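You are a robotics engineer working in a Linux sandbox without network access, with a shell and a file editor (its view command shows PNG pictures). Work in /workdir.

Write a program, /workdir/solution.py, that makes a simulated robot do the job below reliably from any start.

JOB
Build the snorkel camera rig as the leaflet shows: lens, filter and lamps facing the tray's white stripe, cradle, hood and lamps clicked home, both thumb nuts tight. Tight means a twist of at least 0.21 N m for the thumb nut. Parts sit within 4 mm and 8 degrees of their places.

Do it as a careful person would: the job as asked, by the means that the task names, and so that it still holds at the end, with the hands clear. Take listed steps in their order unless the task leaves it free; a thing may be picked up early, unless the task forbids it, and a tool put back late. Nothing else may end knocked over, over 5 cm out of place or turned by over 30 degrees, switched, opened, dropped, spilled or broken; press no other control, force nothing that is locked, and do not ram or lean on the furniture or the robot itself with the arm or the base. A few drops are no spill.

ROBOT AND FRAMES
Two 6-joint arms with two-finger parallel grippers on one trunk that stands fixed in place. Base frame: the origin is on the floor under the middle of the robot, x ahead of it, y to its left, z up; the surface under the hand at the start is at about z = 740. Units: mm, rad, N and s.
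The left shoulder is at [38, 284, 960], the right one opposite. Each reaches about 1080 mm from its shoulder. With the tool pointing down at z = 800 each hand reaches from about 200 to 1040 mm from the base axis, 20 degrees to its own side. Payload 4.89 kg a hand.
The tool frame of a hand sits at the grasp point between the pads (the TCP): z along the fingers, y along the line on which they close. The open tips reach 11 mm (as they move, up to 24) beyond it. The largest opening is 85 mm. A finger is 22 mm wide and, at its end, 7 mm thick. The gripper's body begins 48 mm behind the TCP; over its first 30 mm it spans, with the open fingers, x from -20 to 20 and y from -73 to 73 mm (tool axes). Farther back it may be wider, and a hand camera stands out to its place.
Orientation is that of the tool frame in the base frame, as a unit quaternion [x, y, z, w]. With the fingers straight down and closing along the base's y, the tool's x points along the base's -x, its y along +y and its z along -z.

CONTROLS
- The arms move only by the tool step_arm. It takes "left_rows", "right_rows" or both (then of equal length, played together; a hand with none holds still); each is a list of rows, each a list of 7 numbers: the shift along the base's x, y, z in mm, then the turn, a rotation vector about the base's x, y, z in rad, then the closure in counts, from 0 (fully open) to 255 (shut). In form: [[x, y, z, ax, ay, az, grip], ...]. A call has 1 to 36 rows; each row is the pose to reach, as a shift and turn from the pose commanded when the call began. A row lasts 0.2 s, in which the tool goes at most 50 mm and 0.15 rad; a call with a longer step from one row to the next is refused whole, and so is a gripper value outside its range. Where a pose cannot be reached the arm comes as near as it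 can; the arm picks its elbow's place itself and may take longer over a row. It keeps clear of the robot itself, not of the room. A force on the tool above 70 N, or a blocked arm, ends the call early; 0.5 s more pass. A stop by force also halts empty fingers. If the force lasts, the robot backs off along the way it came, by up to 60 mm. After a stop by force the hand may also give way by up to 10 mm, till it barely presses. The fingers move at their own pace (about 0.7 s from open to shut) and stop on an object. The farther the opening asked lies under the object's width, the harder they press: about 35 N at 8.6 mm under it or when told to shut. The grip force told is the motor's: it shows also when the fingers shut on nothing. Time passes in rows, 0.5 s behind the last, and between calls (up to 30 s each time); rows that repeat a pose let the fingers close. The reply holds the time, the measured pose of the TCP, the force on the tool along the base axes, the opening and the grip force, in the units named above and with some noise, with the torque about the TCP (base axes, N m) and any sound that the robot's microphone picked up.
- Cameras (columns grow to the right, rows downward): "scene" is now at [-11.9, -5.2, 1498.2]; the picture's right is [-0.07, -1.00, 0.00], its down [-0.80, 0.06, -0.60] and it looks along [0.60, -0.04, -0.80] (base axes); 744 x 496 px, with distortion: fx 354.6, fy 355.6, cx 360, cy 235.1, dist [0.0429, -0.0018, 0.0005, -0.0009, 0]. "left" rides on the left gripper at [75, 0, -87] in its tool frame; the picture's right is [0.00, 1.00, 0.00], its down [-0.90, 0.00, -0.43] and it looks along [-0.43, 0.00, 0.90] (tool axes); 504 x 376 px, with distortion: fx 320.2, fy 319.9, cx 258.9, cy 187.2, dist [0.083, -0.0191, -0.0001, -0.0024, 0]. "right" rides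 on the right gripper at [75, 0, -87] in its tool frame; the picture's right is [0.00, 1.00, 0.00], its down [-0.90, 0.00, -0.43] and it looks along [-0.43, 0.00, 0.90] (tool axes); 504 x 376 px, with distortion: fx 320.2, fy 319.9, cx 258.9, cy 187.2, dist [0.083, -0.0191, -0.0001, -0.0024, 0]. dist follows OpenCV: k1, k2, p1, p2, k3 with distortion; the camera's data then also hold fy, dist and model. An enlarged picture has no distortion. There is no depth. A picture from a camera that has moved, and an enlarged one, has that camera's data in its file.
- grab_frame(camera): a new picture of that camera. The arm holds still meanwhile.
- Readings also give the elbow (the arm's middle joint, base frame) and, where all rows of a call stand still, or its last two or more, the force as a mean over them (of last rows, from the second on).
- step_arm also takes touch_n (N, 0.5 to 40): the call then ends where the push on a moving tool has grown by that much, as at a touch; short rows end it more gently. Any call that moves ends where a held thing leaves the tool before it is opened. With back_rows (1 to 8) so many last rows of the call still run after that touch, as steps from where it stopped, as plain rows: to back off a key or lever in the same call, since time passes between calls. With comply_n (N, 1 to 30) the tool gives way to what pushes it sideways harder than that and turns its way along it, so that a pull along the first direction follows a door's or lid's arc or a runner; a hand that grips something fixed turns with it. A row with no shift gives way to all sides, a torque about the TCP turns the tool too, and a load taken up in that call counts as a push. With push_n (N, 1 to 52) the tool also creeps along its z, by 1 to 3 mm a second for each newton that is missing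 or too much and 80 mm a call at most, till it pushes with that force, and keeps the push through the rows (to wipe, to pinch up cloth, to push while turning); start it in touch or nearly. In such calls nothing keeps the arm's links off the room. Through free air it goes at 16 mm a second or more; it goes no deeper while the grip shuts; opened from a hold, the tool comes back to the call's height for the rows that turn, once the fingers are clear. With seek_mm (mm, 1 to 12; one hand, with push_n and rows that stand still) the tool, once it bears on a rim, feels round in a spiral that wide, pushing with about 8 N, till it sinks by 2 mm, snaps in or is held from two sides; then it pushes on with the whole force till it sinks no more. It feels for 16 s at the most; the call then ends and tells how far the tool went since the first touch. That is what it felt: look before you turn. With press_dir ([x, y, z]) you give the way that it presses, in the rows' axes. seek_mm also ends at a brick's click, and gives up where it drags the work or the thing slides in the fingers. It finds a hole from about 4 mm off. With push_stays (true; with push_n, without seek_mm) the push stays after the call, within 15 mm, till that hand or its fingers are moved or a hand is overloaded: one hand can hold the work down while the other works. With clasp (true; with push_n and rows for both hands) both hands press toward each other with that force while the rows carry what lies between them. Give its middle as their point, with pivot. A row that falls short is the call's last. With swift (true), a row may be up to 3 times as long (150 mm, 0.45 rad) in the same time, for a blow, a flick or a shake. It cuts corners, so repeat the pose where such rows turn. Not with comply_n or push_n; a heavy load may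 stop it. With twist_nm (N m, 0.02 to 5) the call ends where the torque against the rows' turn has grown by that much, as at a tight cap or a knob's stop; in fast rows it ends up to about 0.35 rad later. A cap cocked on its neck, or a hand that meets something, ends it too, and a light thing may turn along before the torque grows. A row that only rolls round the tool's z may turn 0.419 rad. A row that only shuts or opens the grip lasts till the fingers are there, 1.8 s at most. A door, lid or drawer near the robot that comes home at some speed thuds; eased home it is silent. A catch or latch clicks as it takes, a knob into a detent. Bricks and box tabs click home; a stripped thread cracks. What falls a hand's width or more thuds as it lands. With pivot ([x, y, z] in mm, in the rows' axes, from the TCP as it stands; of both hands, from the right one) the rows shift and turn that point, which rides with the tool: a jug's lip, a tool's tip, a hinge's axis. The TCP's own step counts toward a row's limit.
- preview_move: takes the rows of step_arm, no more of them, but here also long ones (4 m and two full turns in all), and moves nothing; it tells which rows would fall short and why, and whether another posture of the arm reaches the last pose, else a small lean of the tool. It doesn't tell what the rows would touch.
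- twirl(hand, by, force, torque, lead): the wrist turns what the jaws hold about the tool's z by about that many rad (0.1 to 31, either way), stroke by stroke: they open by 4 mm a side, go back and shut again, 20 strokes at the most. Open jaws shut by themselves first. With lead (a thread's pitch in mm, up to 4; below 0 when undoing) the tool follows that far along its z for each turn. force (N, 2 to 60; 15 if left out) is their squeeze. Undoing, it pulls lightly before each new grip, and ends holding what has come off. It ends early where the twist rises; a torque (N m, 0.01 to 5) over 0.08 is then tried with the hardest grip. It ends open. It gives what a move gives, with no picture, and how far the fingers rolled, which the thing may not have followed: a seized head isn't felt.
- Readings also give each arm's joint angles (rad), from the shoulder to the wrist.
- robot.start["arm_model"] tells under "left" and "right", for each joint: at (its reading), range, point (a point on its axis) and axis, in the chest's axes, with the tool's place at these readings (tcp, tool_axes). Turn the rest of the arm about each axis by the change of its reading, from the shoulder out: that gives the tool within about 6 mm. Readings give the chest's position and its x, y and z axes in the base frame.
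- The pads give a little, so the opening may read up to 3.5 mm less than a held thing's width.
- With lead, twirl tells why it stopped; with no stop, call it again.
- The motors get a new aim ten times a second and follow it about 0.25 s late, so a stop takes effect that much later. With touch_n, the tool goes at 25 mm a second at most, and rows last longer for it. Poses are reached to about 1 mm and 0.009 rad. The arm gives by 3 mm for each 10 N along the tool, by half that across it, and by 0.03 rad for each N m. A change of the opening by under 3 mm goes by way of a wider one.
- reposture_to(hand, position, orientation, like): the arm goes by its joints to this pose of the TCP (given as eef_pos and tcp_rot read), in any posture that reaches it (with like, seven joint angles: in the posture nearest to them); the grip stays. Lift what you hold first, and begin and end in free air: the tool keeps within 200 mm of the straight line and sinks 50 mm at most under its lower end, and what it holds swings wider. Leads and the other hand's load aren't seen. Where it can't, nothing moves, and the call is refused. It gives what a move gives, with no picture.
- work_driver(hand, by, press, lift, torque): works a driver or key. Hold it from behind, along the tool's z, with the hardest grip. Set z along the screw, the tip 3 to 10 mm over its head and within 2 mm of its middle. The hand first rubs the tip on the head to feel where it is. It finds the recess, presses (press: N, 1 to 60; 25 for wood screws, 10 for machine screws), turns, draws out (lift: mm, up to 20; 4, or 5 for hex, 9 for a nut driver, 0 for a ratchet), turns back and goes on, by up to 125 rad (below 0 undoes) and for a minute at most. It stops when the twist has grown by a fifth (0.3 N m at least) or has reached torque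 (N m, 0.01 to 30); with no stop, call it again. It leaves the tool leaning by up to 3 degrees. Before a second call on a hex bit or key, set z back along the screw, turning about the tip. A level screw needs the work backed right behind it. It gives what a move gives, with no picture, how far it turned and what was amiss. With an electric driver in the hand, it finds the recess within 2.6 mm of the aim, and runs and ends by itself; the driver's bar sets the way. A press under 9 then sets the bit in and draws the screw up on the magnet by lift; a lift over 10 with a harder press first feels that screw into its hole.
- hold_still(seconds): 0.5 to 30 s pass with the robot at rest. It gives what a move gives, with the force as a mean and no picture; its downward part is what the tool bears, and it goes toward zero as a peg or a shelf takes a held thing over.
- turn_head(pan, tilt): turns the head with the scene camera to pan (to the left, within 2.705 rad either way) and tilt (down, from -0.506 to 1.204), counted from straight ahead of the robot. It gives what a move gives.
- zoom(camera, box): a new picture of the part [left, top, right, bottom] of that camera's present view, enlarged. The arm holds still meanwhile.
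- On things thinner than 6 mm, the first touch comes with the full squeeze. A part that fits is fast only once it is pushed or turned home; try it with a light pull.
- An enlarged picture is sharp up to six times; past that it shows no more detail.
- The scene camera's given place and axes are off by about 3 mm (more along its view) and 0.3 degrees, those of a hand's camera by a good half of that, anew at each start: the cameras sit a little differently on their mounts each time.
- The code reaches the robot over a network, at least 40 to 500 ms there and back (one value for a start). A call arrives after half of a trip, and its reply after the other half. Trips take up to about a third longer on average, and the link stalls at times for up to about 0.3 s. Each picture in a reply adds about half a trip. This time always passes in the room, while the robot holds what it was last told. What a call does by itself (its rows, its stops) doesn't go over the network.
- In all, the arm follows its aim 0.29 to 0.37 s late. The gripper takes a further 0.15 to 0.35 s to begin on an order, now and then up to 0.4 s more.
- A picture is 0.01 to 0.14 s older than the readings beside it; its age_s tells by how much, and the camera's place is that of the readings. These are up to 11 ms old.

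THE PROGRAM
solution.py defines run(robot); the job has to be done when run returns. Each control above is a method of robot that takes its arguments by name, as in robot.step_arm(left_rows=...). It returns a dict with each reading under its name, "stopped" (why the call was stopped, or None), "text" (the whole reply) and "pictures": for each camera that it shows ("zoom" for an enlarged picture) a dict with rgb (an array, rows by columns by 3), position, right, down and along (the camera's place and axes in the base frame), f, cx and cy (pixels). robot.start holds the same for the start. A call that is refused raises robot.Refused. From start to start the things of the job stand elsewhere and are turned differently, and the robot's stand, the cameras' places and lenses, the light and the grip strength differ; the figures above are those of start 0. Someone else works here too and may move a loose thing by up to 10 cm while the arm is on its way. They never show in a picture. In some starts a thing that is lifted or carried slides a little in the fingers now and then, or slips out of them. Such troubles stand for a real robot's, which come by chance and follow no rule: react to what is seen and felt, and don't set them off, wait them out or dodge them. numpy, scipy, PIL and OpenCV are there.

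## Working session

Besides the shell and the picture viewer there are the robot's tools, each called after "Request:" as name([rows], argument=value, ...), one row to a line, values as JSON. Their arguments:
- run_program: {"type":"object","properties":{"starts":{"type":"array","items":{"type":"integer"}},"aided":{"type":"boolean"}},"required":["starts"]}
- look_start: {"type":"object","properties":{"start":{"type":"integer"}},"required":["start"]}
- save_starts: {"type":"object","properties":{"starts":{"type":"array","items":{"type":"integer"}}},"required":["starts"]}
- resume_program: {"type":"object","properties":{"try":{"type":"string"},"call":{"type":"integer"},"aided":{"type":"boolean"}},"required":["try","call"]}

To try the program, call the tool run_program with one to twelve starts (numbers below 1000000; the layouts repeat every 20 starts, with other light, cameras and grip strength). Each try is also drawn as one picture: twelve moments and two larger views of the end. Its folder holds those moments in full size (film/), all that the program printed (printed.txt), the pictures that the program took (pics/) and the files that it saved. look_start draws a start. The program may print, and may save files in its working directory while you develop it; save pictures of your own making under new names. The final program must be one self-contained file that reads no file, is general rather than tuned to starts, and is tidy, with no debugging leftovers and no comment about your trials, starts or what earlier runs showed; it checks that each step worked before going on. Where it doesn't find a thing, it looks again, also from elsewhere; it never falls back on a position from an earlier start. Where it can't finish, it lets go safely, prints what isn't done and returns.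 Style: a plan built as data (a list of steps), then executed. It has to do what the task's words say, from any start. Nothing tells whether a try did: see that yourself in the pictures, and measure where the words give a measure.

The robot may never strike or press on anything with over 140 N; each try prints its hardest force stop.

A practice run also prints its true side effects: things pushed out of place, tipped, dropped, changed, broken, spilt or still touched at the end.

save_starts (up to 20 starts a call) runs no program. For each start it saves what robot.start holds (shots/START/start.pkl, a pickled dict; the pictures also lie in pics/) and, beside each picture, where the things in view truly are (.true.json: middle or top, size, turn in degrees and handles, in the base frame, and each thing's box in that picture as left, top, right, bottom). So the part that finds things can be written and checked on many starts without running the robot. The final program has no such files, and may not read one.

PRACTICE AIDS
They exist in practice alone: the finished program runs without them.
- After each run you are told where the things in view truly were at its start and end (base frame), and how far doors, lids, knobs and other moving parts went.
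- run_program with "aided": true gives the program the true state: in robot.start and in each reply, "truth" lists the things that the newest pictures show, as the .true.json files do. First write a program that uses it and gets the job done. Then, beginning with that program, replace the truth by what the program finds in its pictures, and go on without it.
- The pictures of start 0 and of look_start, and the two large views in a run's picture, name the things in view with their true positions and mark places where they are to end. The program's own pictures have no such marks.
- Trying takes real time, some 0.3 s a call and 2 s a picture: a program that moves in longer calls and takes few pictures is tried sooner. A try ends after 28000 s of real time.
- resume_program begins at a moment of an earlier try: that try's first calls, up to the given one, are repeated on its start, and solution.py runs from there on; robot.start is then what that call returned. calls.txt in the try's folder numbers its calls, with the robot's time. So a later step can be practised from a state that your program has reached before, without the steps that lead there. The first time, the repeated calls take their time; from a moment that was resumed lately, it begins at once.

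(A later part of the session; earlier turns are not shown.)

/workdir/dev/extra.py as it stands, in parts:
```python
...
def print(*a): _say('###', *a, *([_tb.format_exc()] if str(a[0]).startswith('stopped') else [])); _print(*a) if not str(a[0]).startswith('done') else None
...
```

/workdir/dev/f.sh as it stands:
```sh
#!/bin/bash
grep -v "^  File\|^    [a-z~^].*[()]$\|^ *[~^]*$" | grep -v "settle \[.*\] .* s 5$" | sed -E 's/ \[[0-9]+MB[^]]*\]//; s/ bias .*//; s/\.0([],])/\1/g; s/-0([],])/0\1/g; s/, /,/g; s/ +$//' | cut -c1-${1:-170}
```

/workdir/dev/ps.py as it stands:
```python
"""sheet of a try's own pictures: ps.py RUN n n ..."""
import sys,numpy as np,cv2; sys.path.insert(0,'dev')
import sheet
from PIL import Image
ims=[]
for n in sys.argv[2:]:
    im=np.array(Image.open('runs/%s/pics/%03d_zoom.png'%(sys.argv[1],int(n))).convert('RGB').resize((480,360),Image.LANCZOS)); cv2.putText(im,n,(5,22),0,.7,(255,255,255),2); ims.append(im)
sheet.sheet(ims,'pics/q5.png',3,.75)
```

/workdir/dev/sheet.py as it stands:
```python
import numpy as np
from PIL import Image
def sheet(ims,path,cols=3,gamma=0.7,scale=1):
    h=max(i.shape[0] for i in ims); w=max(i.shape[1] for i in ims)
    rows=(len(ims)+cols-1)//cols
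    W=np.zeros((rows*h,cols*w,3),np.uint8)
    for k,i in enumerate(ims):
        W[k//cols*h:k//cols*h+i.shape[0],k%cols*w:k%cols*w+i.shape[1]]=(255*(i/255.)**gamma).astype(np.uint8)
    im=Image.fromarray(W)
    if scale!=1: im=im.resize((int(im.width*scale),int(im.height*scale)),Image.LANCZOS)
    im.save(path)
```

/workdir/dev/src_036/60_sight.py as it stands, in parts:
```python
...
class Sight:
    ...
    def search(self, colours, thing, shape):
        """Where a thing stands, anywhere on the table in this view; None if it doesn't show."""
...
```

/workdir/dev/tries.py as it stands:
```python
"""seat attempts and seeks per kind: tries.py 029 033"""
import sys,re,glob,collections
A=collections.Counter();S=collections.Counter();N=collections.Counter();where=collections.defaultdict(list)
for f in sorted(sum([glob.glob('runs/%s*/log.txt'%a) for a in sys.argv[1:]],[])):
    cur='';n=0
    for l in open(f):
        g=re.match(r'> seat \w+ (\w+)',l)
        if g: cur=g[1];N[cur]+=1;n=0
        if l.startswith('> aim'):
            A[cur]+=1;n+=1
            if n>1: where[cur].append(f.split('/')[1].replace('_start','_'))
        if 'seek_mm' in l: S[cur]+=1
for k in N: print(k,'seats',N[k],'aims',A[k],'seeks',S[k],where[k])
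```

```bash
cd /workdir && for s in 204 104 1 7; do echo "--- $s"; n=$(grep -n "^###" runs/037_start$s/log.txt | head -1 | cut -d: -f1); m=$(head -$n runs/037_start$s/log.txt | grep -n "=== attempt" | tail -1 | cut -d: -f1); sed -n "${m},${n}p" runs/037_start$s/log.txt | dev/f.sh 130 | sed 's/^=== *//' | awk '/^> lift/{f=1} f||!/^  [0-9]/' | tail -32; done
```

```text
--- 204
attempt 6 [0,0,4]
far dipped 164 dF [-0.7,1.5,-0.1] dT [-0.02,0.04,-0.03] near [-5.5,0.1,168.4] far [-5.2,4.5,157.2]
far still dF [-0.7,1.2,0.8] dT [-0.02,-0.01,0] near [-5.5,0.1,168.4] far [-5.2,4.5,157.6]
near dipped 164 False dF [-0.8,0.3,-0.4] dT [0.01,0.02,0.01] near [-0.9,0.9,159.8] far [-0.8,3.9,156.9]
near still dF [-1.5,0.5,0.5] dT [-0.01,0,0.02] near [-0.9,1,159.8] far [-0.8,4,156.9]
far dipped 136 dF [0.5,0,0.4] dT [-0.01,0.05,0.1] near [-4.1,-0.7,141.5] far [-3.8,3.7,130.9]
far still dF [0.7,0.3,1.1] dT [0.01,-0.01,0.13] near [-4.1,-0.7,141.4] far [-3.8,3.7,130.8]
near dipped 136 True dF [2.8,0.3,-1.2] dT [0,-0.45,0.09] near [-2.8,-0.2,137.7] far [-2.7,3.5,129.8]
near still dF [2.9,0.5,-1.8] dT [0.01,-0.42,0.11] near [-2.8,-0.2,137.7] far [-2.7,3.5,129.8]
near wiggled 1.0 dF [5.5,-2.9,5.2] dT [-0.05,-0.36,0.11] near [-0.1,0.8,135.6] far [0,5.1,134.7]
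near wiggled 1.5 dF [3.8,-0.1,9] dT [0.01,-0.18,0.13] near [-0.7,0.8,134.9] far [-0.6,5.1,132.7]
near wiggled 2.0 dF [3.3,-0.2,11.3] dT [0.03,-0.18,0.11] near [-1,0,134.1] far [-0.9,5,131.2]
gave up
> lift right
> straighten
> tug
  193 396s r n30 [721.1,9.9,900.8] F [1,-2,-6] w 28.1 bar@[0.09,3.71,133.27] {'touch_n': 6} TOUCH
  194 397s r n3 [721.1,9.8,900.9] F [0,-3,-6] w 28.1 bar@[0.19,3.71,133.37]
  195 398s r n1 [720.5,9.3,900.2] F [0,-3,-5] w 28.1 bar@[0.61,2.69,132.81]
     tug True
  196 400s r n1 [720.6,9.4,900.3] F [0,0,0] w 36.5
  197 402s r n3 [720.6,10.7,931.2] F [0,1,1] w 36.5
### bar: the bar is caught
--- 104
attempt 1 [-0.93,-1.05,0.02]
far dipped 164 dF [0.4,0,4.6] dT [-0.02,0.49,0.02] near [-5,-1,168.3] far [-4.9,0.2,161.3]
far still dF [-0.1,-0.1,4.2] dT [-0.01,0.48,0] near [-5.4,-1.2,168.4] far [-5.2,0,160.8]
far wiggled 1.5 dF [0.2,-0.7,-0.1] dT [-0.05,-0.02,0.22] near [-6.5,-0.9,168.2] far [-6.1,-0.7,154.5]
near dipped 164 False dF [0.7,0.8,0.4] dT [0.01,-0.01,0] near [-1.3,-0.7,160.7] far [-1.3,1.5,158.8]
near still dF [0.6,1.2,0.8] dT [0.02,0,0] near [-1.6,-0.7,160.8] far [-1.6,1.5,158.2]
far dipped 136 dF [-2.6,-0.8,1] dT [0.03,0.1,0] near [-0.8,-0.6,147.3] far [-0.8,0.6,146.3]
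far still dF [-3.1,-0.4,0.7] dT [0,0.18,-0.02] near [0.1,-0.6,146.9] far [0.1,0.9,145.9]
far wiggled 1.5 dF [-2.6,-0.3,1.5] dT [0.04,0.18,-0.09] near [-3.8,-1.2,141.3] far [-3.6,-1,130.6]
far wiggled 2.5 dF [-2.7,-0.1,2.3] dT [0.09,0.21,0.08] near [-4,-1.2,141.4] far [-3.8,-1,130.4]
far wiggled 3.5 dF [0.3,-0.2,2] dT [0.08,0.23,0.09] near [-4.5,-2.4,140.6] far [-4.2,-0.8,129]
far wiggled 5.0 dF [-2.2,0.1,-0.3] dT [0.06,0.07,-0.02] near [-5,-0.9,140.3] far [-4.7,0.6,129]
near dipped 136 True dF [-2.5,0.1,0.9] dT [0.07,0.13,-0.01] near [-2.1,-1.2,136.7] far [-2.1,-0.3,131.7]
near still dF [-0.7,-0.3,-0.8] dT [0.03,-0.09,-0.06] near [-2.1,-1.3,136.9] far [-2.1,-0.1,131.9]
near wiggled 1.0 dF [0.2,-1.3,7.5] dT [0.02,-0.26,-0.01] near [-1.6,-1.4,135.9] far [-1.6,-0.5,132.3]
near wiggled 1.5 dF [3.5,-2.6,8.5] dT [-0.01,-0.01,0.12] near [-1.3,-0.3,134.9] far [-1.3,0.2,132.6]
END True dF [0,-0.6,-0.8] dT [0.05,0,0.04] near [-1.1,-0.1,134.6] far [-1.1,0.1,132.7]
> lift right
> straighten
> tug
  81 185s r n30 [718.8,10.5,902] F [-1,-3,-6] w 28.0 bar@[-0.53,0.26,135.28] {'touch_n': 6} TOUCH
  82 186s r n3 [718.8,10.2,901.8] F [-1,-1,-7] w 28.0 bar@[-0.26,0.22,135.15]
  83 187s r n1 [718.8,9.8,901] F [0,-1,-5] w 28.0 bar@[0.17,0.26,134.28]
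     tug True
  84 189s r n1 [719.2,10.1,901.5] F [0,0,0] w 36.5
  85 190s r n3 [719.2,11.2,931.7] F [0,0,0] w 36.5
### bar: the bar is caught
--- 1
attempt 6 [0,0,4]
far dipped 164 dF [0.2,-0.7,0] dT [0,0.1,-0.06] near [-3.8,-0.1,168.6] far [-3.6,4.6,158.9]
far still dF [-0.6,-0.2,-0.1] dT [-0.03,0.07,-0.02] near [-3.8,-0.1,168.6] far [-3.6,4.6,158.9]
far wiggled 1.5 dF [0.3,-0.1,2.4] dT [-0.03,0.4,-0.04] near [-4.5,-0.4,168.8] far [-4.2,3,158.1]
far wiggled 2.5 dF [0.1,0,1.5] dT [-0.05,0.3,-0.02] near [-5.2,0,168.7] far [-4.8,3.1,156.6]
far wiggled 3.5 dF [0.7,0,-0.4] dT [-0.03,0.01,-0.02] near [-5.1,-0.4,169] far [-4.7,5.1,156.9]
near dipped 164 False dF [-0.6,-0.9,0] dT [0.01,0.03,-0.02] near [-1,0.7,160.9] far [-1,4.4,159.1]
near still dF [0.5,-0.3,-1.4] dT [-0.02,-0.04,-0.06] near [-1,0.7,160.9] far [-1,4.4,159.1]
far dipped 136 dF [-1.5,-1.2,-2.1] dT [0.09,-0.15,0] near [-2.1,0.2,143.5] far [-2,4,137.1]
far still dF [-2.6,-1.1,-0.3] dT [0.05,-0.05,-0.01] near [-2.6,-0.1,144.7] far [-2.4,4,136.9]
far wiggled 1.5 dF [0,-0.7,-1.7] dT [0.06,-0.01,-0.01] near [-3.9,-0.5,140.3] far [-3.6,2.9,129.6]
near dipped 136 True dF [-0.5,-0.9,-2.7] dT [0.06,-0.23,0.01] near [-1.9,0,136.3] far [-1.7,4.4,129.8]
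near still dF [-0.3,0.1,-4.4] dT [0.06,-0.31,-0.03] near [-2.1,0.1,136.6] far [-1.9,4.2,129.4]
near wiggled 1.0 dF [2,-1.2,2.2] dT [0.05,-0.47,-0.01] near [-1.3,-0.4,135.7] far [-1.2,4,130.6]
near wiggled 1.5 dF [-0.7,-1.6,5.9] dT [0.05,-0.52,0] near [-0.4,-0.2,134.2] far [-0.4,3.6,131.4]
near wiggled 2.0 dF [1.8,-0.3,6.8] dT [0.07,-0.5,0.02] near [0.1,-0.9,133.4] far [0.1,3.5,131.8]
gave up
> lift left
> straighten
> tug
  213 497s l n30 [705,179.8,900] F [0,3,-7] w 27.8 bar@[1.53,2.82,134.6] {'touch_n': 6} TOUCH
  214 498s l n3 [705.4,179.9,899.8] F [0,2,-7] w 27.8 bar@[1.66,2.4,134.46]
  215 499s l n1 [705.7,179.9,899.3] F [0,2,-5] w 27.8 bar@[1.83,1.8,133.72]
     tug True
  216 501s l n1 [705.7,179.9,899.3] F [0,0,0] w 36.3
  217 503s l n3 [706.2,178.9,931.1] F [0,0,0] w 36.3
### bar: the bar is caught
--- 7
attempt 6 [0,0,4]
far dipped 164 dF [-1.3,0.6,3.1] dT [0.01,0.41,-0.04] near [-4.3,-0.1,170.2] far [-4.2,4,161.8]
far still dF [0.5,1.6,2.4] dT [-0.03,0.37,-0.02] near [-4.5,-0.1,170.4] far [-4.3,4,161.5]
far wiggled 1.5 dF [-0.4,0.7,1.3] dT [-0.05,0.25,0.04] near [-5.4,0.8,168.2] far [-5,3.5,156.1]
far wiggled 2.5 dF [-1,1.6,0.3] dT [0.01,0.02,0.01] near [-5.2,0.3,169.1] far [-4.9,5.8,157.3]
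near dipped 164 False dF [-0.6,1.1,0.1] dT [-0.01,-0.02,0.02] near [-0.6,0,159.9] far [-0.6,3.1,157.6]
near still dF [-0.3,1.4,0.1] dT [-0.01,0,0.03] near [-0.5,0,159.8] far [-0.5,3.1,157.5]
far dipped 136 dF [-2.8,0.1,-0.4] dT [0.03,-0.05,0.02] near [-0.3,-0.4,143.9] far [-0.3,4.3,141.6]
far still dF [-3.5,0.1,-1] dT [0.01,0.02,0.05] near [-0.8,-0.1,144.7] far [-0.8,4,141]
near dipped 136 True dF [-1.5,-0.4,-0.3] dT [-0.02,-0.13,-0.01] near [-2.3,-0.4,138.9] far [-2.2,3.7,131.3]
near still dF [-0.8,-0.5,0] dT [0.03,-0.05,0.02] near [-2.5,-0.3,139.5] far [-2.3,3.8,131.5]
near wiggled 1.0 dF [2.8,0.8,6.8] dT [0.07,0.1,0.26] near [-0.2,-0.6,136.3] far [-0.2,2.1,134.4]
near wiggled 1.5 dF [3.6,-0.4,13.4] dT [0.04,-0.13,0.3] near [-0.4,-0.7,135.1] far [-0.4,2.5,132.8]
near wiggled 2.0 dF [3.9,-0.9,17.8] dT [0.07,-0.17,0.32] near [-0.6,-0.7,133.8] far [-0.6,3.4,131.1]
gave up
> lift right
> straighten
> tug
  202 475s r n30 [498.1,-62.3,898.3] F [0,0,-5] w 27.9 bar@[-0.86,-1.1,131.15] {'touch_n': 6} TOUCH
  203 477s r n3 [498.1,-62.3,898.4] F [-1,1,-4] w 27.9 bar@[-0.86,-1.1,131.25]
  204 478s r n30 [497.4,-62.5,898.4] F [-3,0,-2] w 27.9 bar@[-1.64,-1.18,131.15] {'touch_n': 6} TOUCH
  205 480s r n3 [497.4,-62.5,898.4] F [-3,0,-3] w 27.9 bar@[-1.64,-1.08,131.15]
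  206 481s r n1 [497.1,-61.9,898.6] F [-4,-2,-4] w 27.9 bar@[-1.87,-0.22,131.28]
     tug True
  207 484s r n1 [497.2,-61.8,898.8] F [0,0,0] w 36.6
  208 486s r n3 [497.5,-61.8,927.9] F [1,0,1] w 36.6
### bar: the bar is caught
```

```bash
cd /workdir && cat > dev/seeks.py <<'EOF'
import sys,re,glob,collections
R=collections.defaultdict(list)
for f in sorted(sum([glob.glob('runs/%s*/log.txt'%a) for a in sys.argv[1:]],[])):
    L=[l for l in open(f)]
    for i,l in enumerate(L):
        if 'seek_mm' in l:
            g=lambda s:re.search(r'(\w+)@\[([-\d.]+), ([-\d.]+), ([-\d.]+)\]',s)
            a,b=g(L[i-1]),g(l)
            if not a or not b: continue
            nxt=next((x.split()[1] for x in L[i:] if x.startswith('> ')),'')
            how=re.sub(r'.*hand\): ','',l.strip())[:14]
            R[a[1]].append('%.0f>%.0f%s%s'%(float(a[4]),float(b[4]),'L' if nxt=='lift' else '','' if how.startswith('it sank') else '('+how+')'))
for k in R: print(k,len(R[k]),' '.join(R[k]))
EOF
python dev/seeks.py 025 029 030 031 032 033 035; python dev/tries.py 029 033 035 | cut -c1-250; grep -c "is caught" runs/03[0-5]*/log.txt runs/029*/log.txt | grep -v ":0"
```

```text
weight 82 136>56(161 354s r n3 ) 136>59(188 409s r n3 ) 135>56(199 437s l n3 ) 137>65(226 499s r n3 ) 164>136 136>56(165 352s r n3 ) 164>136 136>75(184 428s l n3 ) 165>91(168 361s l n3 ) 164>84(193 417s r n3 ) 164>102(187 443s l n3 ) 164>88(211 504s r n3 ) 137>57(166 367s r n3 ) 136>56(187 431s r n3 ) 163>84(232 544s l n3 ) 136>68(168 370s r n3 ) 165>91(193 428s l n3 ) 165>85(167 336s l n3 ) 136>56(194 392s r n3 ) 163>83(161 346s r n3 ) 136>56(227 458s l n3 ) 136>56(163 357s r n3 ) 136>69(182 422s r n3 ) 137>56(210 418s l n3 ) 164>112(221 482s l n3 ) 136>56(164 343s r n3 ) 136>56(192 405s l n3 ) 136>56(166 338s l n3 )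 165>84(195 399s r n3 ) 164>137 137>88(159 372s r n3 ) 136>74(185 438s l n3 ) 164>136 136>56(242 563s l n3 ) 164>136 136>56(282 650s r n3 ) 137>59(228 508s l n3 ) 136>69(255 569s r n3 ) 136>55(157 327s l n3 ) 136>56(163 360s r n3 ) 136>73(190 420s l n3 ) 136>56(171 361s r n3 ) 136>56(197 416s r n3 ) 136>56(72 191s r n3 [) 165>85(41 122s l n3 [) 164>84(66 177s r n3 [) 136>56(142 371s l n3 ) 135>55(168 432s r n3 ) 136>56(68 183s r n3 [) 136>56(41 120s r n3 [) 137>57(43 127s l n3 [) 136>56(158 279s l n3 ) 136>57(187 339s r n3 ) 136>56(163 339s r n3 ) 136>56(163 325s r n3 ) 136>55(190 387s l n3 ) 136>56(208 377s r n3 ) 137>56(165 312s r n3 ) 136>55(193 400s l n3 ) 137>57(164 311s r n3 ) 164>84(185 382s l n3 ) 136>55(211 440s r n3 ) 165>84(159 338s r n3 ) 164>136 136>97(189 415s l n3 ) 163>83(253 493s l n3 ) 136>56(166 314s r n3 ) 137>137L 136>56(207 405s l n3 ) 165>137 136>56(235 415s r n3 ) 164>84(221 391s r n3 ) 135>56(188 330s r n3 ) 136>60(163 336s r n3 ) 136>56(214 441s r n3 ) 164>84(187 330s r n3 ) 136>56(171 314s l n3 ) 136>66(214 398s r n3 ) 136>56(213 409s l n3 ) 136>57(171 360s r n3 ) 136>56(200 425s l n3 ) 136>57(210 370s l n3 )
grip 96 136>56(214 477s l n3 ) 136>57(253 567s l n3 ) 136>56(339 738s r n3 ) 137>57(218 468s r n3 ) 137>56(243 519s r n3 ) 137>57(212 496s r n3 ) 164>84(234 552s r n3 ) 164>136 137>70(241 523s r n3 ) 137>57(236 568s r n3 ) 137>57(260 628s r n3 ) 136>66(218 488s l n3 ) 137>59(247 551s r n3 ) 136>59(263 607s l n3 ) 165>84(256 610s r n3 ) 164>136 136>57(281 673s r n3 ) 163>136 136>56(219 495s r n3 ) 136>56(235 531s r n3 ) 136>67(260 585s r n3 ) 137>123 136>61(237 503s l n3 ) 136>56(213 413s r n3 ) 136>56(258 524s r n3 ) 163>83(282 575s r n3 ) 136>75(239 524s l n3 ) 163>84(230 534s r n3 ) 163>84(252 589s r n3 ) 136>56(215 448s r n3 ) 136>64(240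 500s r n3 ) 136>56(262 521s r n3 ) 136>56(275 598s r n3 ) 137>57(219 462s r n3 ) 137>57(244 511s r n3 ) 136>65(221 455s r n3 ) 136>60(228 494s r n3 ) 136>68(253 553s r n3 ) 136>56(299 657s r n3 ) 163>84(322 708s r n3 ) 137>57(235 568s r n3 ) 137>65(258 624s r n3 ) 164>89(383 883s l n3 ) 138>60(390 907s l n3 ) 136>56(416 965s r n3 ) 137>58(217 483s r n3 ) 137>67(243 537s r n3 ) 164>137 137>56(213 498s r n3 ) 137>57L(240 560s r n3 ) 136>71(262 563s r n3 ) 136>56(92 232s r n3 [) 136>62(197 499s l n3 ) 136>66(223 562s r n3 ) 137>57(113 288s l n3 ) 136>65(256 686s l n3 ) 136>56(93 234s r n3 [) 136>57(117 287s r n3 ) 137>57(213 390s r n3 ) 136>62(240 445s l n3 ) 137>56(216 452s l n3 ) 137>57(241 507s l n3 ) 137>61(217 445s r n3 ) 137>57(241 498s r n3 ) 136>56(210 478s l n3 ) 136>57(236 544s r n3 ) 137>63(217 419s r n3 ) 137>57(243 471s r n3 ) 137>58(245 510s r n3 ) 137>56(236 496s r n3 ) 164>84(258 545s r n3 ) 136>56(280 549s r n3 ) 136>84(310 611s l n3 ) 136>56(234 466s r n3 ) 136>59(259 519s r n3 ) 164>136L 136>118L 136>84(279 503s r n3 ) 138>59(306 557s l n3 ) 164>137L 136>106L 137>57(261 508s r n3 ) 137>70(274 490s l n3 ) 136>74L(242 428s r n3 ) 164>84(262 473s r n3 ) 136>67(290 526s l n3 ) 136>56(258 489s r n3 ) 136>61(296 625s r n3 ) 136>67L(216 387s l n3 ) 136>93L(245 462s r n3 ) 136>56(289 557s l n3 ) 165>85(250 531s r n3 ) 136>56L(236 419s l n3 ) 137>62L(254 465s l n3 ) 164>137L 164>85(313 585s r n3 )
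float 58 164>108 136>108 164>136 136>109(308 741s r n3 ) 136>108 136>108 164>109 136>108 136>108 137>109 137>108 136>108 136>108 137>109 163>107 135>108 136>108 164>109 137>109 136>108 136>108 136>108 136>108 137>108 136>108 136>108 164>108 136>108 137>108 136>108 136>108 163>108 137>109 136>108 136>108 136>108(317 665s r n3 ) 136>108 136>108 136>108 136>108 136>108 136>108 135>108 136>108 136>108 136>108 136>108 137>109 136>108 136>108 136>108 136>108 136>108 136>108 136>108 136>108 136>108 137>109
hood 21 37>23 39>25 38>23 38>24 37>23 37>24 37>24 38>24 37>23 38>37(317 698s l n3 ) 38>24 38>24 37>24 39>25 38>24 38>24 39>24 38>24 38>23 38>24 38>24
bar 24 135>98(365 799s r n3 ) 136>97 136>122 163>99 136>100 134>97(310 752s l n3 ) 162>98 163>111 163>102 136>97 135>100 136>95L 138>121L 136>129 163>98 136>96 136>98 136>98 137>99 135>97 136>98 137>121L 136>98 163>100(281 597s l n3 )
lamp 18 163>155 164>155 164>155 163>155 164>155 162>154 163>154 163>155 162>154 164>156 163>155 164>155 164>155 164>155 164>155 164>155 162>155 164>155
insert 10 37>24 40>27 40>27 40>26 37>25 38>25 37>24 37>25 37>25 38>24
cradle 3 17>14 18>14 17>14
camera 4 39>31 39>31 40>26 37>25
nut 10 165>144 164>143 163>143 163>135 164>143 163>143(394 996s r n3 ) 164>144 164>144 165>144 164>143
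filter 7 73>30 73>30 73>30(138 286s l n3 ) 18>6 66>30 65>31 66>30
cradle seats 39 aims 36 seeks 1 []
camera seats 36 aims 36 seeks 2 []
insert seats 37 aims 38 seeks 2 ['029_105', '029_2']
hood seats 37 aims 37 seeks 13 ['035_121']
filter seats 38 aims 36 seeks 5 []
weight seats 74 aims 73 seeks 43 ['033_2']
grip seats 73 aims 81 seeks 55 ['035_121', '035_122', '035_127', '035_129', '035_131', '035_132', '035_139', '035_139', '035_139']
bar seats 37 aims 48 seeks 17 ['029_109', '029_116', '033_104', '033_104', '033_111', '033_113', '033_117', '035_129', '035_131', '035_131', '035_136']
float seats 77 aims 72 seeks 39 []
nut seats 76 aims 70 seeks 7 []
lamp seats 68 aims 68 seeks 13 []
```

```bash
cd /workdir && for r in 035_start121 035_start127 035_start139; do echo "--- $r"; awk '/^> seat .* grip/{f=1} /^### done: grip/{f=0} f' runs/$r/log.txt | grep -v "settle \[.*\] .* s 5$" | grep -B9 -A11 -m1 "^> lift" | dev/f.sh 140 | grep -v "look\|^> "; done
```

```text
--- 035_start121
  256 448s r n2 [669.3,6.5,979.4] F [0,0,0] w 27.6 grip@[-120.26,1.36,166.95] {'touch_n': 5}
  257 449s r n9 [669.1,6.5,976.8] F [-1,1,0] w 27.6 grip@[-120.24,1.44,164.36] {'touch_n': 5} TOUCH
  258 450s r n8 [669.1,7.4,976.6] F [1,0,1] w 27.6 grip@[-119.35,1.59,164.16] {'touch_n': 5} TOUCH
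  259 456s r n3 [670.1,7.9,948.5] F [0,0,1] w 27.6 grip@[-118.93,0.41,136.06] {'push_n': 6,'seek_mm': 2.5} stopped in row 3 (right hand): it
  260 457s r n29 [669.8,7.3,948.5] F [1,0,2] w 27.6 grip@[-119.24,0.73,136.08] {'touch_n': 5} TOUCH
  261 458s r n29 [669.8,6.8,948.2] F [4,2,0] w 27.6 grip@[-119.09,0.31,135.85] {'touch_n': 5} TOUCH
  262 463s r n3 [672.4,8.5,930.7] F [0,0,1] w 27.6 grip@[-119.39,0.21,118.07] {'push_n': 6,'seek_mm': 2.5} stopped in row 3 (right hand): it
  263 464s r n23 [670.5,6.7,928.6] F [2,3,-2] w 27.6 grip@[-119.66,0.52,116.14] {'touch_n': 5} TOUCH
  264 465s r n22 [670.1,6.5,928.1] F [0,-1,-1] w 27.6 grip@[-119.66,0.66,115.67] {'touch_n': 5} TOUCH
  265 473s r n36 [670,6.5,999.5] F [0,0,0] w 27.6 grip@[-119.62,0.28,187.11] {'touch_n': 6}
  266 475s r n4 [669.4,6.6,1008.2] F [0,0,0] w 27.6 grip@[-119.68,1.37,195.77] {'touch_n': 6}
  267 476s r n3 [669.4,6.7,1008.5] F [0,1,0] w 27.6 grip@[-119.59,1.39,196.07]
     tug False
  268 478s r n9 [641.4,139.2,1001.4] F [0,1,0] w 27.6 grip@[0.26,96.52,200.47]
     settle ['tray'] d [-1.09,-1.93,0] [0,0,-0.017] share 0.77 s 3.0
  270 481s r n9 [668.8,6.9,1007.5] F [1,0,-1] w 27.6 grip@[-118.74,1.83,195.08]
--- 035_start127
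  236 410s r n5 [656.6,-40.6,981.5] F [0,0,0] w 28.9 grip@[116.67,-1.84,170.08] {'touch_n': 5}
  237 411s r n2 [657,-39.3,979] F [0,-1,0] w 28.9 grip@[117.3,0.01,167.62] {'touch_n': 5}
  238 414s r n9 [658.1,-40.4,953.7] F [0,0,-1] w 28.9 grip@[118.21,-1.25,142.32] {'touch_n': 5}
  239 415s r n2 [657.1,-39.9,950.2] F [0,0,-1] w 28.9 grip@[117.3,-0.6,138.82] {'touch_n': 5}
  240 416s r n31 [656.6,-39.1,947.8] F [1,0,0] w 28.9 grip@[116.93,-0.35,136.39] {'touch_n': 5} TOUCH
  241 417s r n29 [656.9,-40,947.8] F [2,0,1] w 28.9 grip@[116.75,-0.58,136.39] {'touch_n': 5} TOUCH
  242 428s r n3 [657.7,-40.2,885.8] F [0,0,0] w 28.9 grip@[116.92,-1.16,74.33] {'push_n': 6,'seek_mm': 2.5}  {'the right tool went since the
  243 430s r n13 [656.4,-40.3,863] F [3,1,-2] w 28.9 grip@[117.01,-0.97,51.66] {'touch_n': 5} TOUCH
  244 430s r n9 [656.4,-40.6,862.2] F [4,1,-4] w 28.9 grip@[116.81,-1.15,50.85] {'touch_n': 5} TOUCH
  245 433s r n36 [656.3,-40.7,874.2] F [3,0,0] w 28.9 grip@[116.36,-1.89,62.78] {'touch_n': 6} TOUCH
  246 434s r n3 [656.3,-40.7,874.1] F [3,0,0] w 28.9 grip@[116.36,-1.89,62.68]
  247 436s r n36 [656.2,-40.9,884.4] F [3,1,0] w 28.9 grip@[116.23,-2.07,72.98] {'touch_n': 6} TOUCH
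  248 437s r n3 [656.1,-40.9,884.1] F [3,0,0] w 28.9 grip@[116.13,-2.06,72.68]
  249 445s r n36 [656.1,-40.2,953.6] F [0,0,0] w 28.9 grip@[115.93,-0.69,142.19] {'touch_n': 6}
  250 450s r n23 [656.4,-41.2,1001.9] F [0,0,-2] w 28.9 grip@[116.71,-1.74,190.55] {'touch_n': 6}
  251 451s r n3 [656.4,-41.2,1001.8] F [0,-1,-1] w 28.9 grip@[116.71,-1.74,190.45]
     tug False
--- 035_start139
  230 401s l n4 [661.4,180.3,984] F [0,1,0] w 28.7 grip@[-117.62,0.22,172.03] {'touch_n': 5}
  231 402s l n2 [661.4,180.5,978.7] F [0,1,0] w 28.7 grip@[-117.82,0.22,166.73] {'touch_n': 5}
  232 404s l n9 [661.3,180.8,954.8] F [0,-1,0] w 28.7 grip@[-118.08,-0.62,142.76] {'touch_n': 5}
  233 406s l n2 [661.8,180.6,951.6] F [-1,0,0] w 28.7 grip@[-117.8,0.47,139.62] {'touch_n': 5}
  234 407s l n31 [661.8,180.6,948.1] F [0,0,-1] w 28.7 grip@[-117.77,0.65,136.14] {'touch_n': 5} TOUCH
  235 408s l n29 [661.9,180.5,948.1] F [0,0,0] w 28.7 grip@[-117.82,0.72,136.13] {'touch_n': 5} TOUCH
  236 419s l n3 [660.3,180.5,867.7] F [0,0,0] w 28.7 grip@[-117.64,0.52,55.89] {'push_n': 6,'seek_mm': 2.5}  {'the left tool went since the 
  237 421s l n10 [661.5,180.3,864.8] F [-2,0,-2] w 28.7 grip@[-117.47,0.17,52.82] {'touch_n': 5} TOUCH
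  238 422s l n9 [661.9,180.4,864.3] F [-3,0,-1] w 28.7 grip@[-117.64,0.57,52.32] {'touch_n': 5} TOUCH
  239 430s l n36 [663.6,180.3,936.5] F [0,0,0] w 28.7 grip@[-117.53,2.32,124.52] {'touch_n': 6}
  240 437s l n34 [662.2,180.1,1003.4] F [-1,0,-1] w 28.7 grip@[-117.34,0.88,191.42] {'touch_n': 6}
  241 438s l n3 [662.1,180,1003.3] F [-1,0,0] w 28.7 grip@[-117.27,0.78,191.32]
     tug False
  242 441s l n7 [609.4,61,1003] F [0,0,0] w 28.7 grip@[-0.15,-98.56,202.56]
     settle ['tray'] d [-0.22,0.51,0] [0,0,-0.006] share 0.70 s 3.0
  244 443s l n7 [661.7,181.7,1004.5] F [0,0,-1] w 28.7 grip@[-118.82,-0.64,192.51]
```

```bash
cd /workdir && python dev/ps.py 036_start204 421 423 425 427 431 434 456 460 463; sed -n 378,432p runs/036_start204/calls.txt | awk '{printf "%s:%s%s ", $1,$2,substr($4,1,1)}'; echo; sed -n 298,320p runs/036_start204/calls.txt | awk '{printf "%s:%s%s ", $1,$2,substr($4,1,1)}'; grep -n zoom runs/036_start204/calls.txt | cut -d: -f1 | tr '\n' ' '
```

```text
378:738.6s 379:738.8z 380:747.0s 381:751.8s 382:752.0z 383:753.4s 384:756.0s 385:756.2z 386:758.4s 387:759.5s 388:761.8s 389:764.4s 390:766.7s 391:768.1s 392:769.6s 393:771.1s 394:772.5s 395:777.4s 396:778.6t 397:778.9z 398:779.3z 399:779.7z 400:780.1z 401:786.6s 402:786.9z 403:791.1s 404:791.4z 405:795.3s 406:795.5z 407:799.4s 408:799.6z 409:805.6s 410:805.9z 411:807.2s 412:809.3s 413:809.5z 414:812.2s 415:813.5s 416:815.5s 417:817.8s 418:819.5s 419:821.0s 420:822.1s 421:824.0s 422:825.5s 423:829.6s 424:830.9t 425:831.1z 426:831.4z 427:831.8z 428:832.1z 429:839.0s 430:839.2z 431:843.5s 432:843.9z 
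298:559.9s 299:560.2z 300:564.4s 301:564.7z 302:568.5s 303:568.8z 304:572.6s 305:573.0z 306:581.7s 307:583.5s 308:583.8z 309:585.2s 310:588.4s 311:588.6z 312:590.9s 313:591.9s 314:594.2s 315:596.4s 316:604.3s 317:605.7s 318:608.3s 319:608.5z 320:610.1s 4 5 6 7 9 11 13 14 17 19 21 22 25 27 30 38 39 48 50 52 55 63 64 72 74 77 83 84 92 94 96 99 107 108 119 121 124 130 131 140 143 146 153 154 168 172 175 183 184 196 198 201 207 208 224 226 227 239 241 244 251 252 262 264 267 274 275 294 295 296 297 299 301 303 305 308 311 319 327 329 331 334 337 344 345 368 369 370 371 373 375 377 379 382 385 397 398 399 400 402 404 406 408 410 413 425 426 427 428 430 432 434 436 439 442 456 457 458 459 461 463 465 467 469 472 484 485 486 487 489 491 493 495 498 501 
```

View /workdir/pics/q5.png

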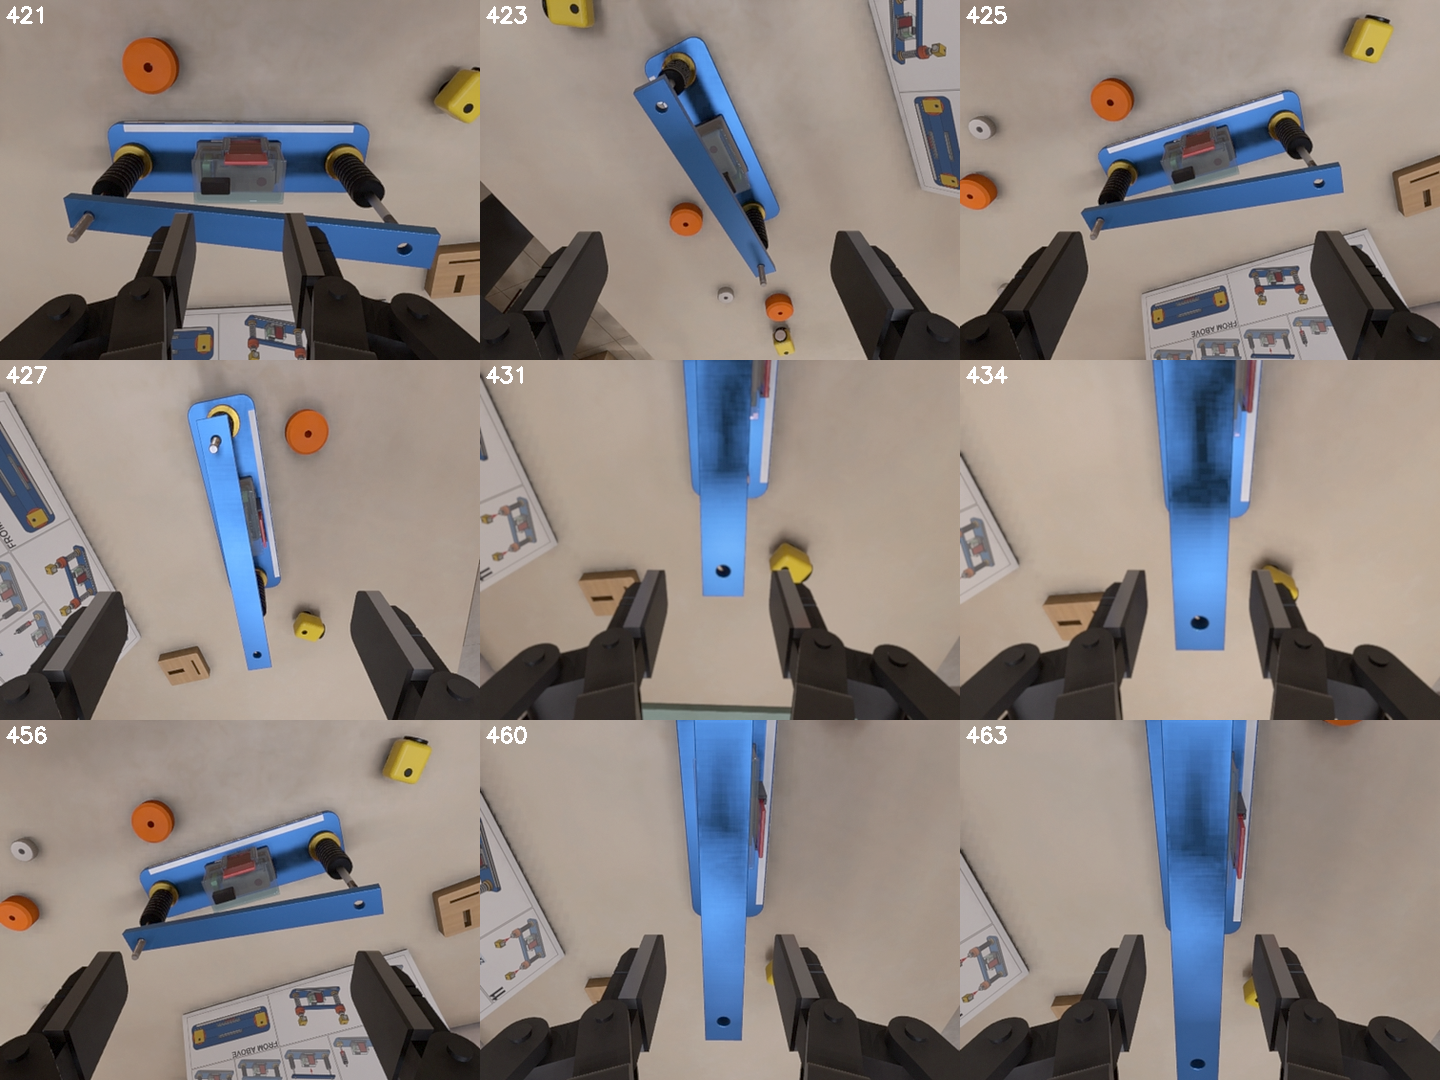

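```bash
cd /workdir && python - <<'EOF'
import re,glob
for f in sorted(glob.glob('runs/037*/log.txt')):
    print(f); out=''
    for l in open(f):
        if l.startswith('=== attempt'): print(out); out=l[12:].strip().replace(' ','')+' '
        elif l.startswith('###'): out+=' ###'
        elif l.startswith('=== '):
            g=re.search(r'=== +(.*?) dF \[(.*?)\] dT \[(.*?)\]',l)
            if not g: out+=' GAVEUP'; continue
            w=g[1]; F=eval(g[2]); T=eval(g[3])
            if 'dipped' in w:
                out+=' |'+w[0]+('T' if 'True' in w else '')
            elif 'END' in w: out+=' '+w
            else: out+=' %.2f'%T[1]+('(%.0fN)'%F[2] if abs(F[2])>2 else '')
    print(out)
EOF
```

```text
runs/037_start1/log.txt

0[0.0,-0.0,-0.0]  |f 0.42(2N) 0.08 -0.00 |n -0.01 |f 0.26 0.17 -0.12 -0.18 -0.17 GAVEUP
1[0.67,0.89,-1.49]  |f 0.08 0.08 -0.04 |n -0.07 0.06 0.11 0.06 |f 0.20 0.17 -0.04 |n -0.09 -0.04 END True
2[0.0,0.0,-0.0]  |f 0.02 |n 0.04 |f -0.02 |n -0.04 END False
3[0.7,-0.25,0.92]  |f 0.05 |n 0.03 |f -0.13 -0.29 -0.25(-2N) -0.26(-3N) -0.27(-4N) GAVEUP
4[0.0,-0.0,0.0]  |f -0.01 |n 0.04 |f 0.03 |n 0.01 END False
5[0.2,-0.45,1.31]  |f 0.05 -0.01 |n 0.01 |f 0.00 |nT -0.02 0.09 0.24 0.39 GAVEUP
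6[0.0,0.0,4.0]  |f 0.07 0.40(2N) 0.30 0.01 |n -0.04 |f -0.05 -0.01 |nT -0.31(-4N) -0.47(2N) -0.52(6N) -0.50(7N) GAVEUP ### ### ### ###
0[-0.0,-0.0,-0.0]  |f 0.03 |n -0.02 |f -0.02 |nT -0.00 -0.26(5N) -0.08 0.05 END False
1[0.07,-0.13,-1.92]  |f -0.01 |nT 0.02 0.01 |f 0.05 |nT 0.05 0.05 END False
2[-0.0,-0.0,0.0]  |f 0.53(3N) 0.01 |n 0.01 |f -0.13 -0.11 -0.15 -0.15 -0.09 GAVEUP
runs/037_start104/log.txt

0[0.0,-0.0,-0.0]  |f 0.03 |n 0.04 |f -0.02 |n -0.03 END False
1[-0.93,-1.05,0.02]  |f 0.48(4N) -0.02 |n 0.00 |f 0.18 0.18 0.21(2N) 0.23 0.07 |nT -0.09 -0.26(8N) -0.01(8N) END True ### ###
0[-0.0,0.0,-0.0]  |f -0.03 |n -0.05 |f 0.42(2N) 0.29 0.19 -0.10 -0.07 |nT -0.15 0.17 0.28 0.15 GAVEUP
1[0.27,0.23,-1.81]  |f 0.00 |n 0.01 |f -0.01 |nT -0.01 0.01 END False
2[-0.0,-0.0,-0.0]  |f 0.01 |n 0.04 |f 0.45(4N) -0.05 |n -0.06 END True
3[0.78,0.22,-0.5]  |f -0.00 |n 0.04 |f 0.52(2N) 0.04 |n 0.04 END True
4[0.0,-0.0,0.0]  |f -0.01 |n -0.03 |f -0.01 |n 0.09 -0.02 END False
5[-0.02,0.93,-0.63]  |f -0.04 |n 0.01 |f 0.05 0.07 0.02 |nT -0.15 -0.00 END False
6[0.0,0.0,4.0]  |f 0.52(4N) 0.37(3N) 0.34 0.02 |n 0.00 |f 0.04 |nT 0.06 0.02(8N) END True ### ###
0[0.0,-0.0,0.0]  |f 0.01 |n 0.03 |f -0.03 |n -0.02 END False
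1[0.51,1.3,1.81]  |f -0.00 |n 0.02 |f 0.37(3N) 0.31 -0.13 -0.02 |n -0.04 END True
2[0.0,-0.0,-0.0]  |f 0.04 |n 0.15 0.01 |f 0.52(3N) 0.33 -0.00 |nT -0.06 0.03 END True
3[-0.69,-0.47,-1.57]  |f 0.44(3N) -0.07 -0.04 |n 0.09 -0.04 |f -0.06 0.08 0.08 -0.01 |n -0.13 -0.07 -0.00 END True
4[0.0,-0.0,-0.0]  |f 0.03 |n 0.02 |f 0.02 |n 0.04 END False
5[-0.2,-0.91,-1.8]  |f 0.02 |n -0.00 |f 0.20 0.02 |nT -0.13 -0.21(3N) -0.14 -0.00 END True
6[0.0,0.0,4.0]  |f -0.04 |n -0.04 |f 0.32(2N) 0.28 -0.03 |nT -0.31(3N) -0.33(12N) 0.24 -0.10 END True
7[-0.0,0.11,-0.1]  |f 0.39 -0.06 -0.02 |n 0.03 |f 0.05 -0.01 |n 0.01 END False
runs/037_start204/log.txt

0[0.0,0.0,-0.0]  |f -0.05 |n -0.03 |f 0.02 |n 0.00 END False
1[-0.02,0.07,-1.6]  |f 0.02 |n -0.02 |f -0.01 |n 0.01 END False
2[-0.0,0.0,-0.0]  |f -0.03 |n -0.02 |f -0.06 0.04 |n -0.02 END False
3[0.6,0.14,-1.46]  |f 0.33(3N) 0.02 |n 0.00 |f 0.02 |n -0.00 END False
4[0.0,0.0,0.0]  |f -0.00 |n -0.03 |f 0.01 |n 0.01 END False
5[-0.86,-0.38,0.25]  |f -0.08 -0.04 |n -0.02 |f 0.32 0.00 |n 0.02 END True
6[0.0,0.0,4.0]  |f -0.01 |n -0.00 |f -0.01 |nT -0.42 -0.36(5N) -0.18(9N) -0.18(11N) GAVEUP ### ###
0[0.0,0.0,0.0]  |f 0.02 |n 0.03 |f -0.00 |n 0.02 END False
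1[0.81,-1.29,1.29]  |f 0.29 0.00 |n -0.04 |f 0.07 -0.00 |nT -0.23 -0.10 -0.14 -0.07 END True
2[0.0,0.0,-0.0]  |f -0.01 |n -0.04 |f 0.24 0.04 |nT -0.17 -0.07(8N) -0.03(13N) END True ### ###
0[-0.0,0.0,0.0]  |f 0.05 |n -0.03 |f 0.09 -0.19 -0.28 -0.22 -0.21 GAVEUP
1[-0.05,-1.13,-1.75]  |f 0.27 0.02 |nT -0.10 0.25(3N) 0.09 0.00 |f 0.16 -0.07 -0.13 -0.27 -0.28 GAVEUP ###
runs/037_start7/log.txt

0[-0.0,-0.0,-0.0]  |f 0.03 |n 0.06 |f 0.11 0.03 |n 0.01 END False
1[-0.97,0.2,1.53]  |f 0.29(2N) 0.01 |n 0.03 |f -0.04 |n 0.00 END True
2[-0.0,0.0,-0.0]  |f 0.04 |n 0.00 |f -0.01 |n 0.03 END False
3[0.27,-0.08,-0.22]  |f -0.00 |n 0.02 |f -0.00 |n -0.04 END False
4[0.0,0.0,0.0]  |f -0.02 |n 0.00 |f 0.03 |n -0.17(3N) 0.05 END False
5[-0.8,-0.28,1.55]  |f 0.01 |n -0.02 |f 0.23 0.37 0.01 |n 0.12 0.09 0.08 0.05 END False
6[0.0,0.0,4.0]  |f 0.37(2N) 0.25 0.02 |n 0.00 |f 0.02 |nT -0.05 0.10(7N) -0.13(13N) -0.17(18N) GAVEUP ### ### ###
0[0.0,0.0,0.0]  |f -0.02 |nT 0.00 -0.15(4N) -0.14(3N) -0.22(4N) GAVEUP ###
0[-0.0,-0.0,0.0]  |f 0.44(2N) 0.35 0.13 0.25 0.09 GAVEUP ###
```

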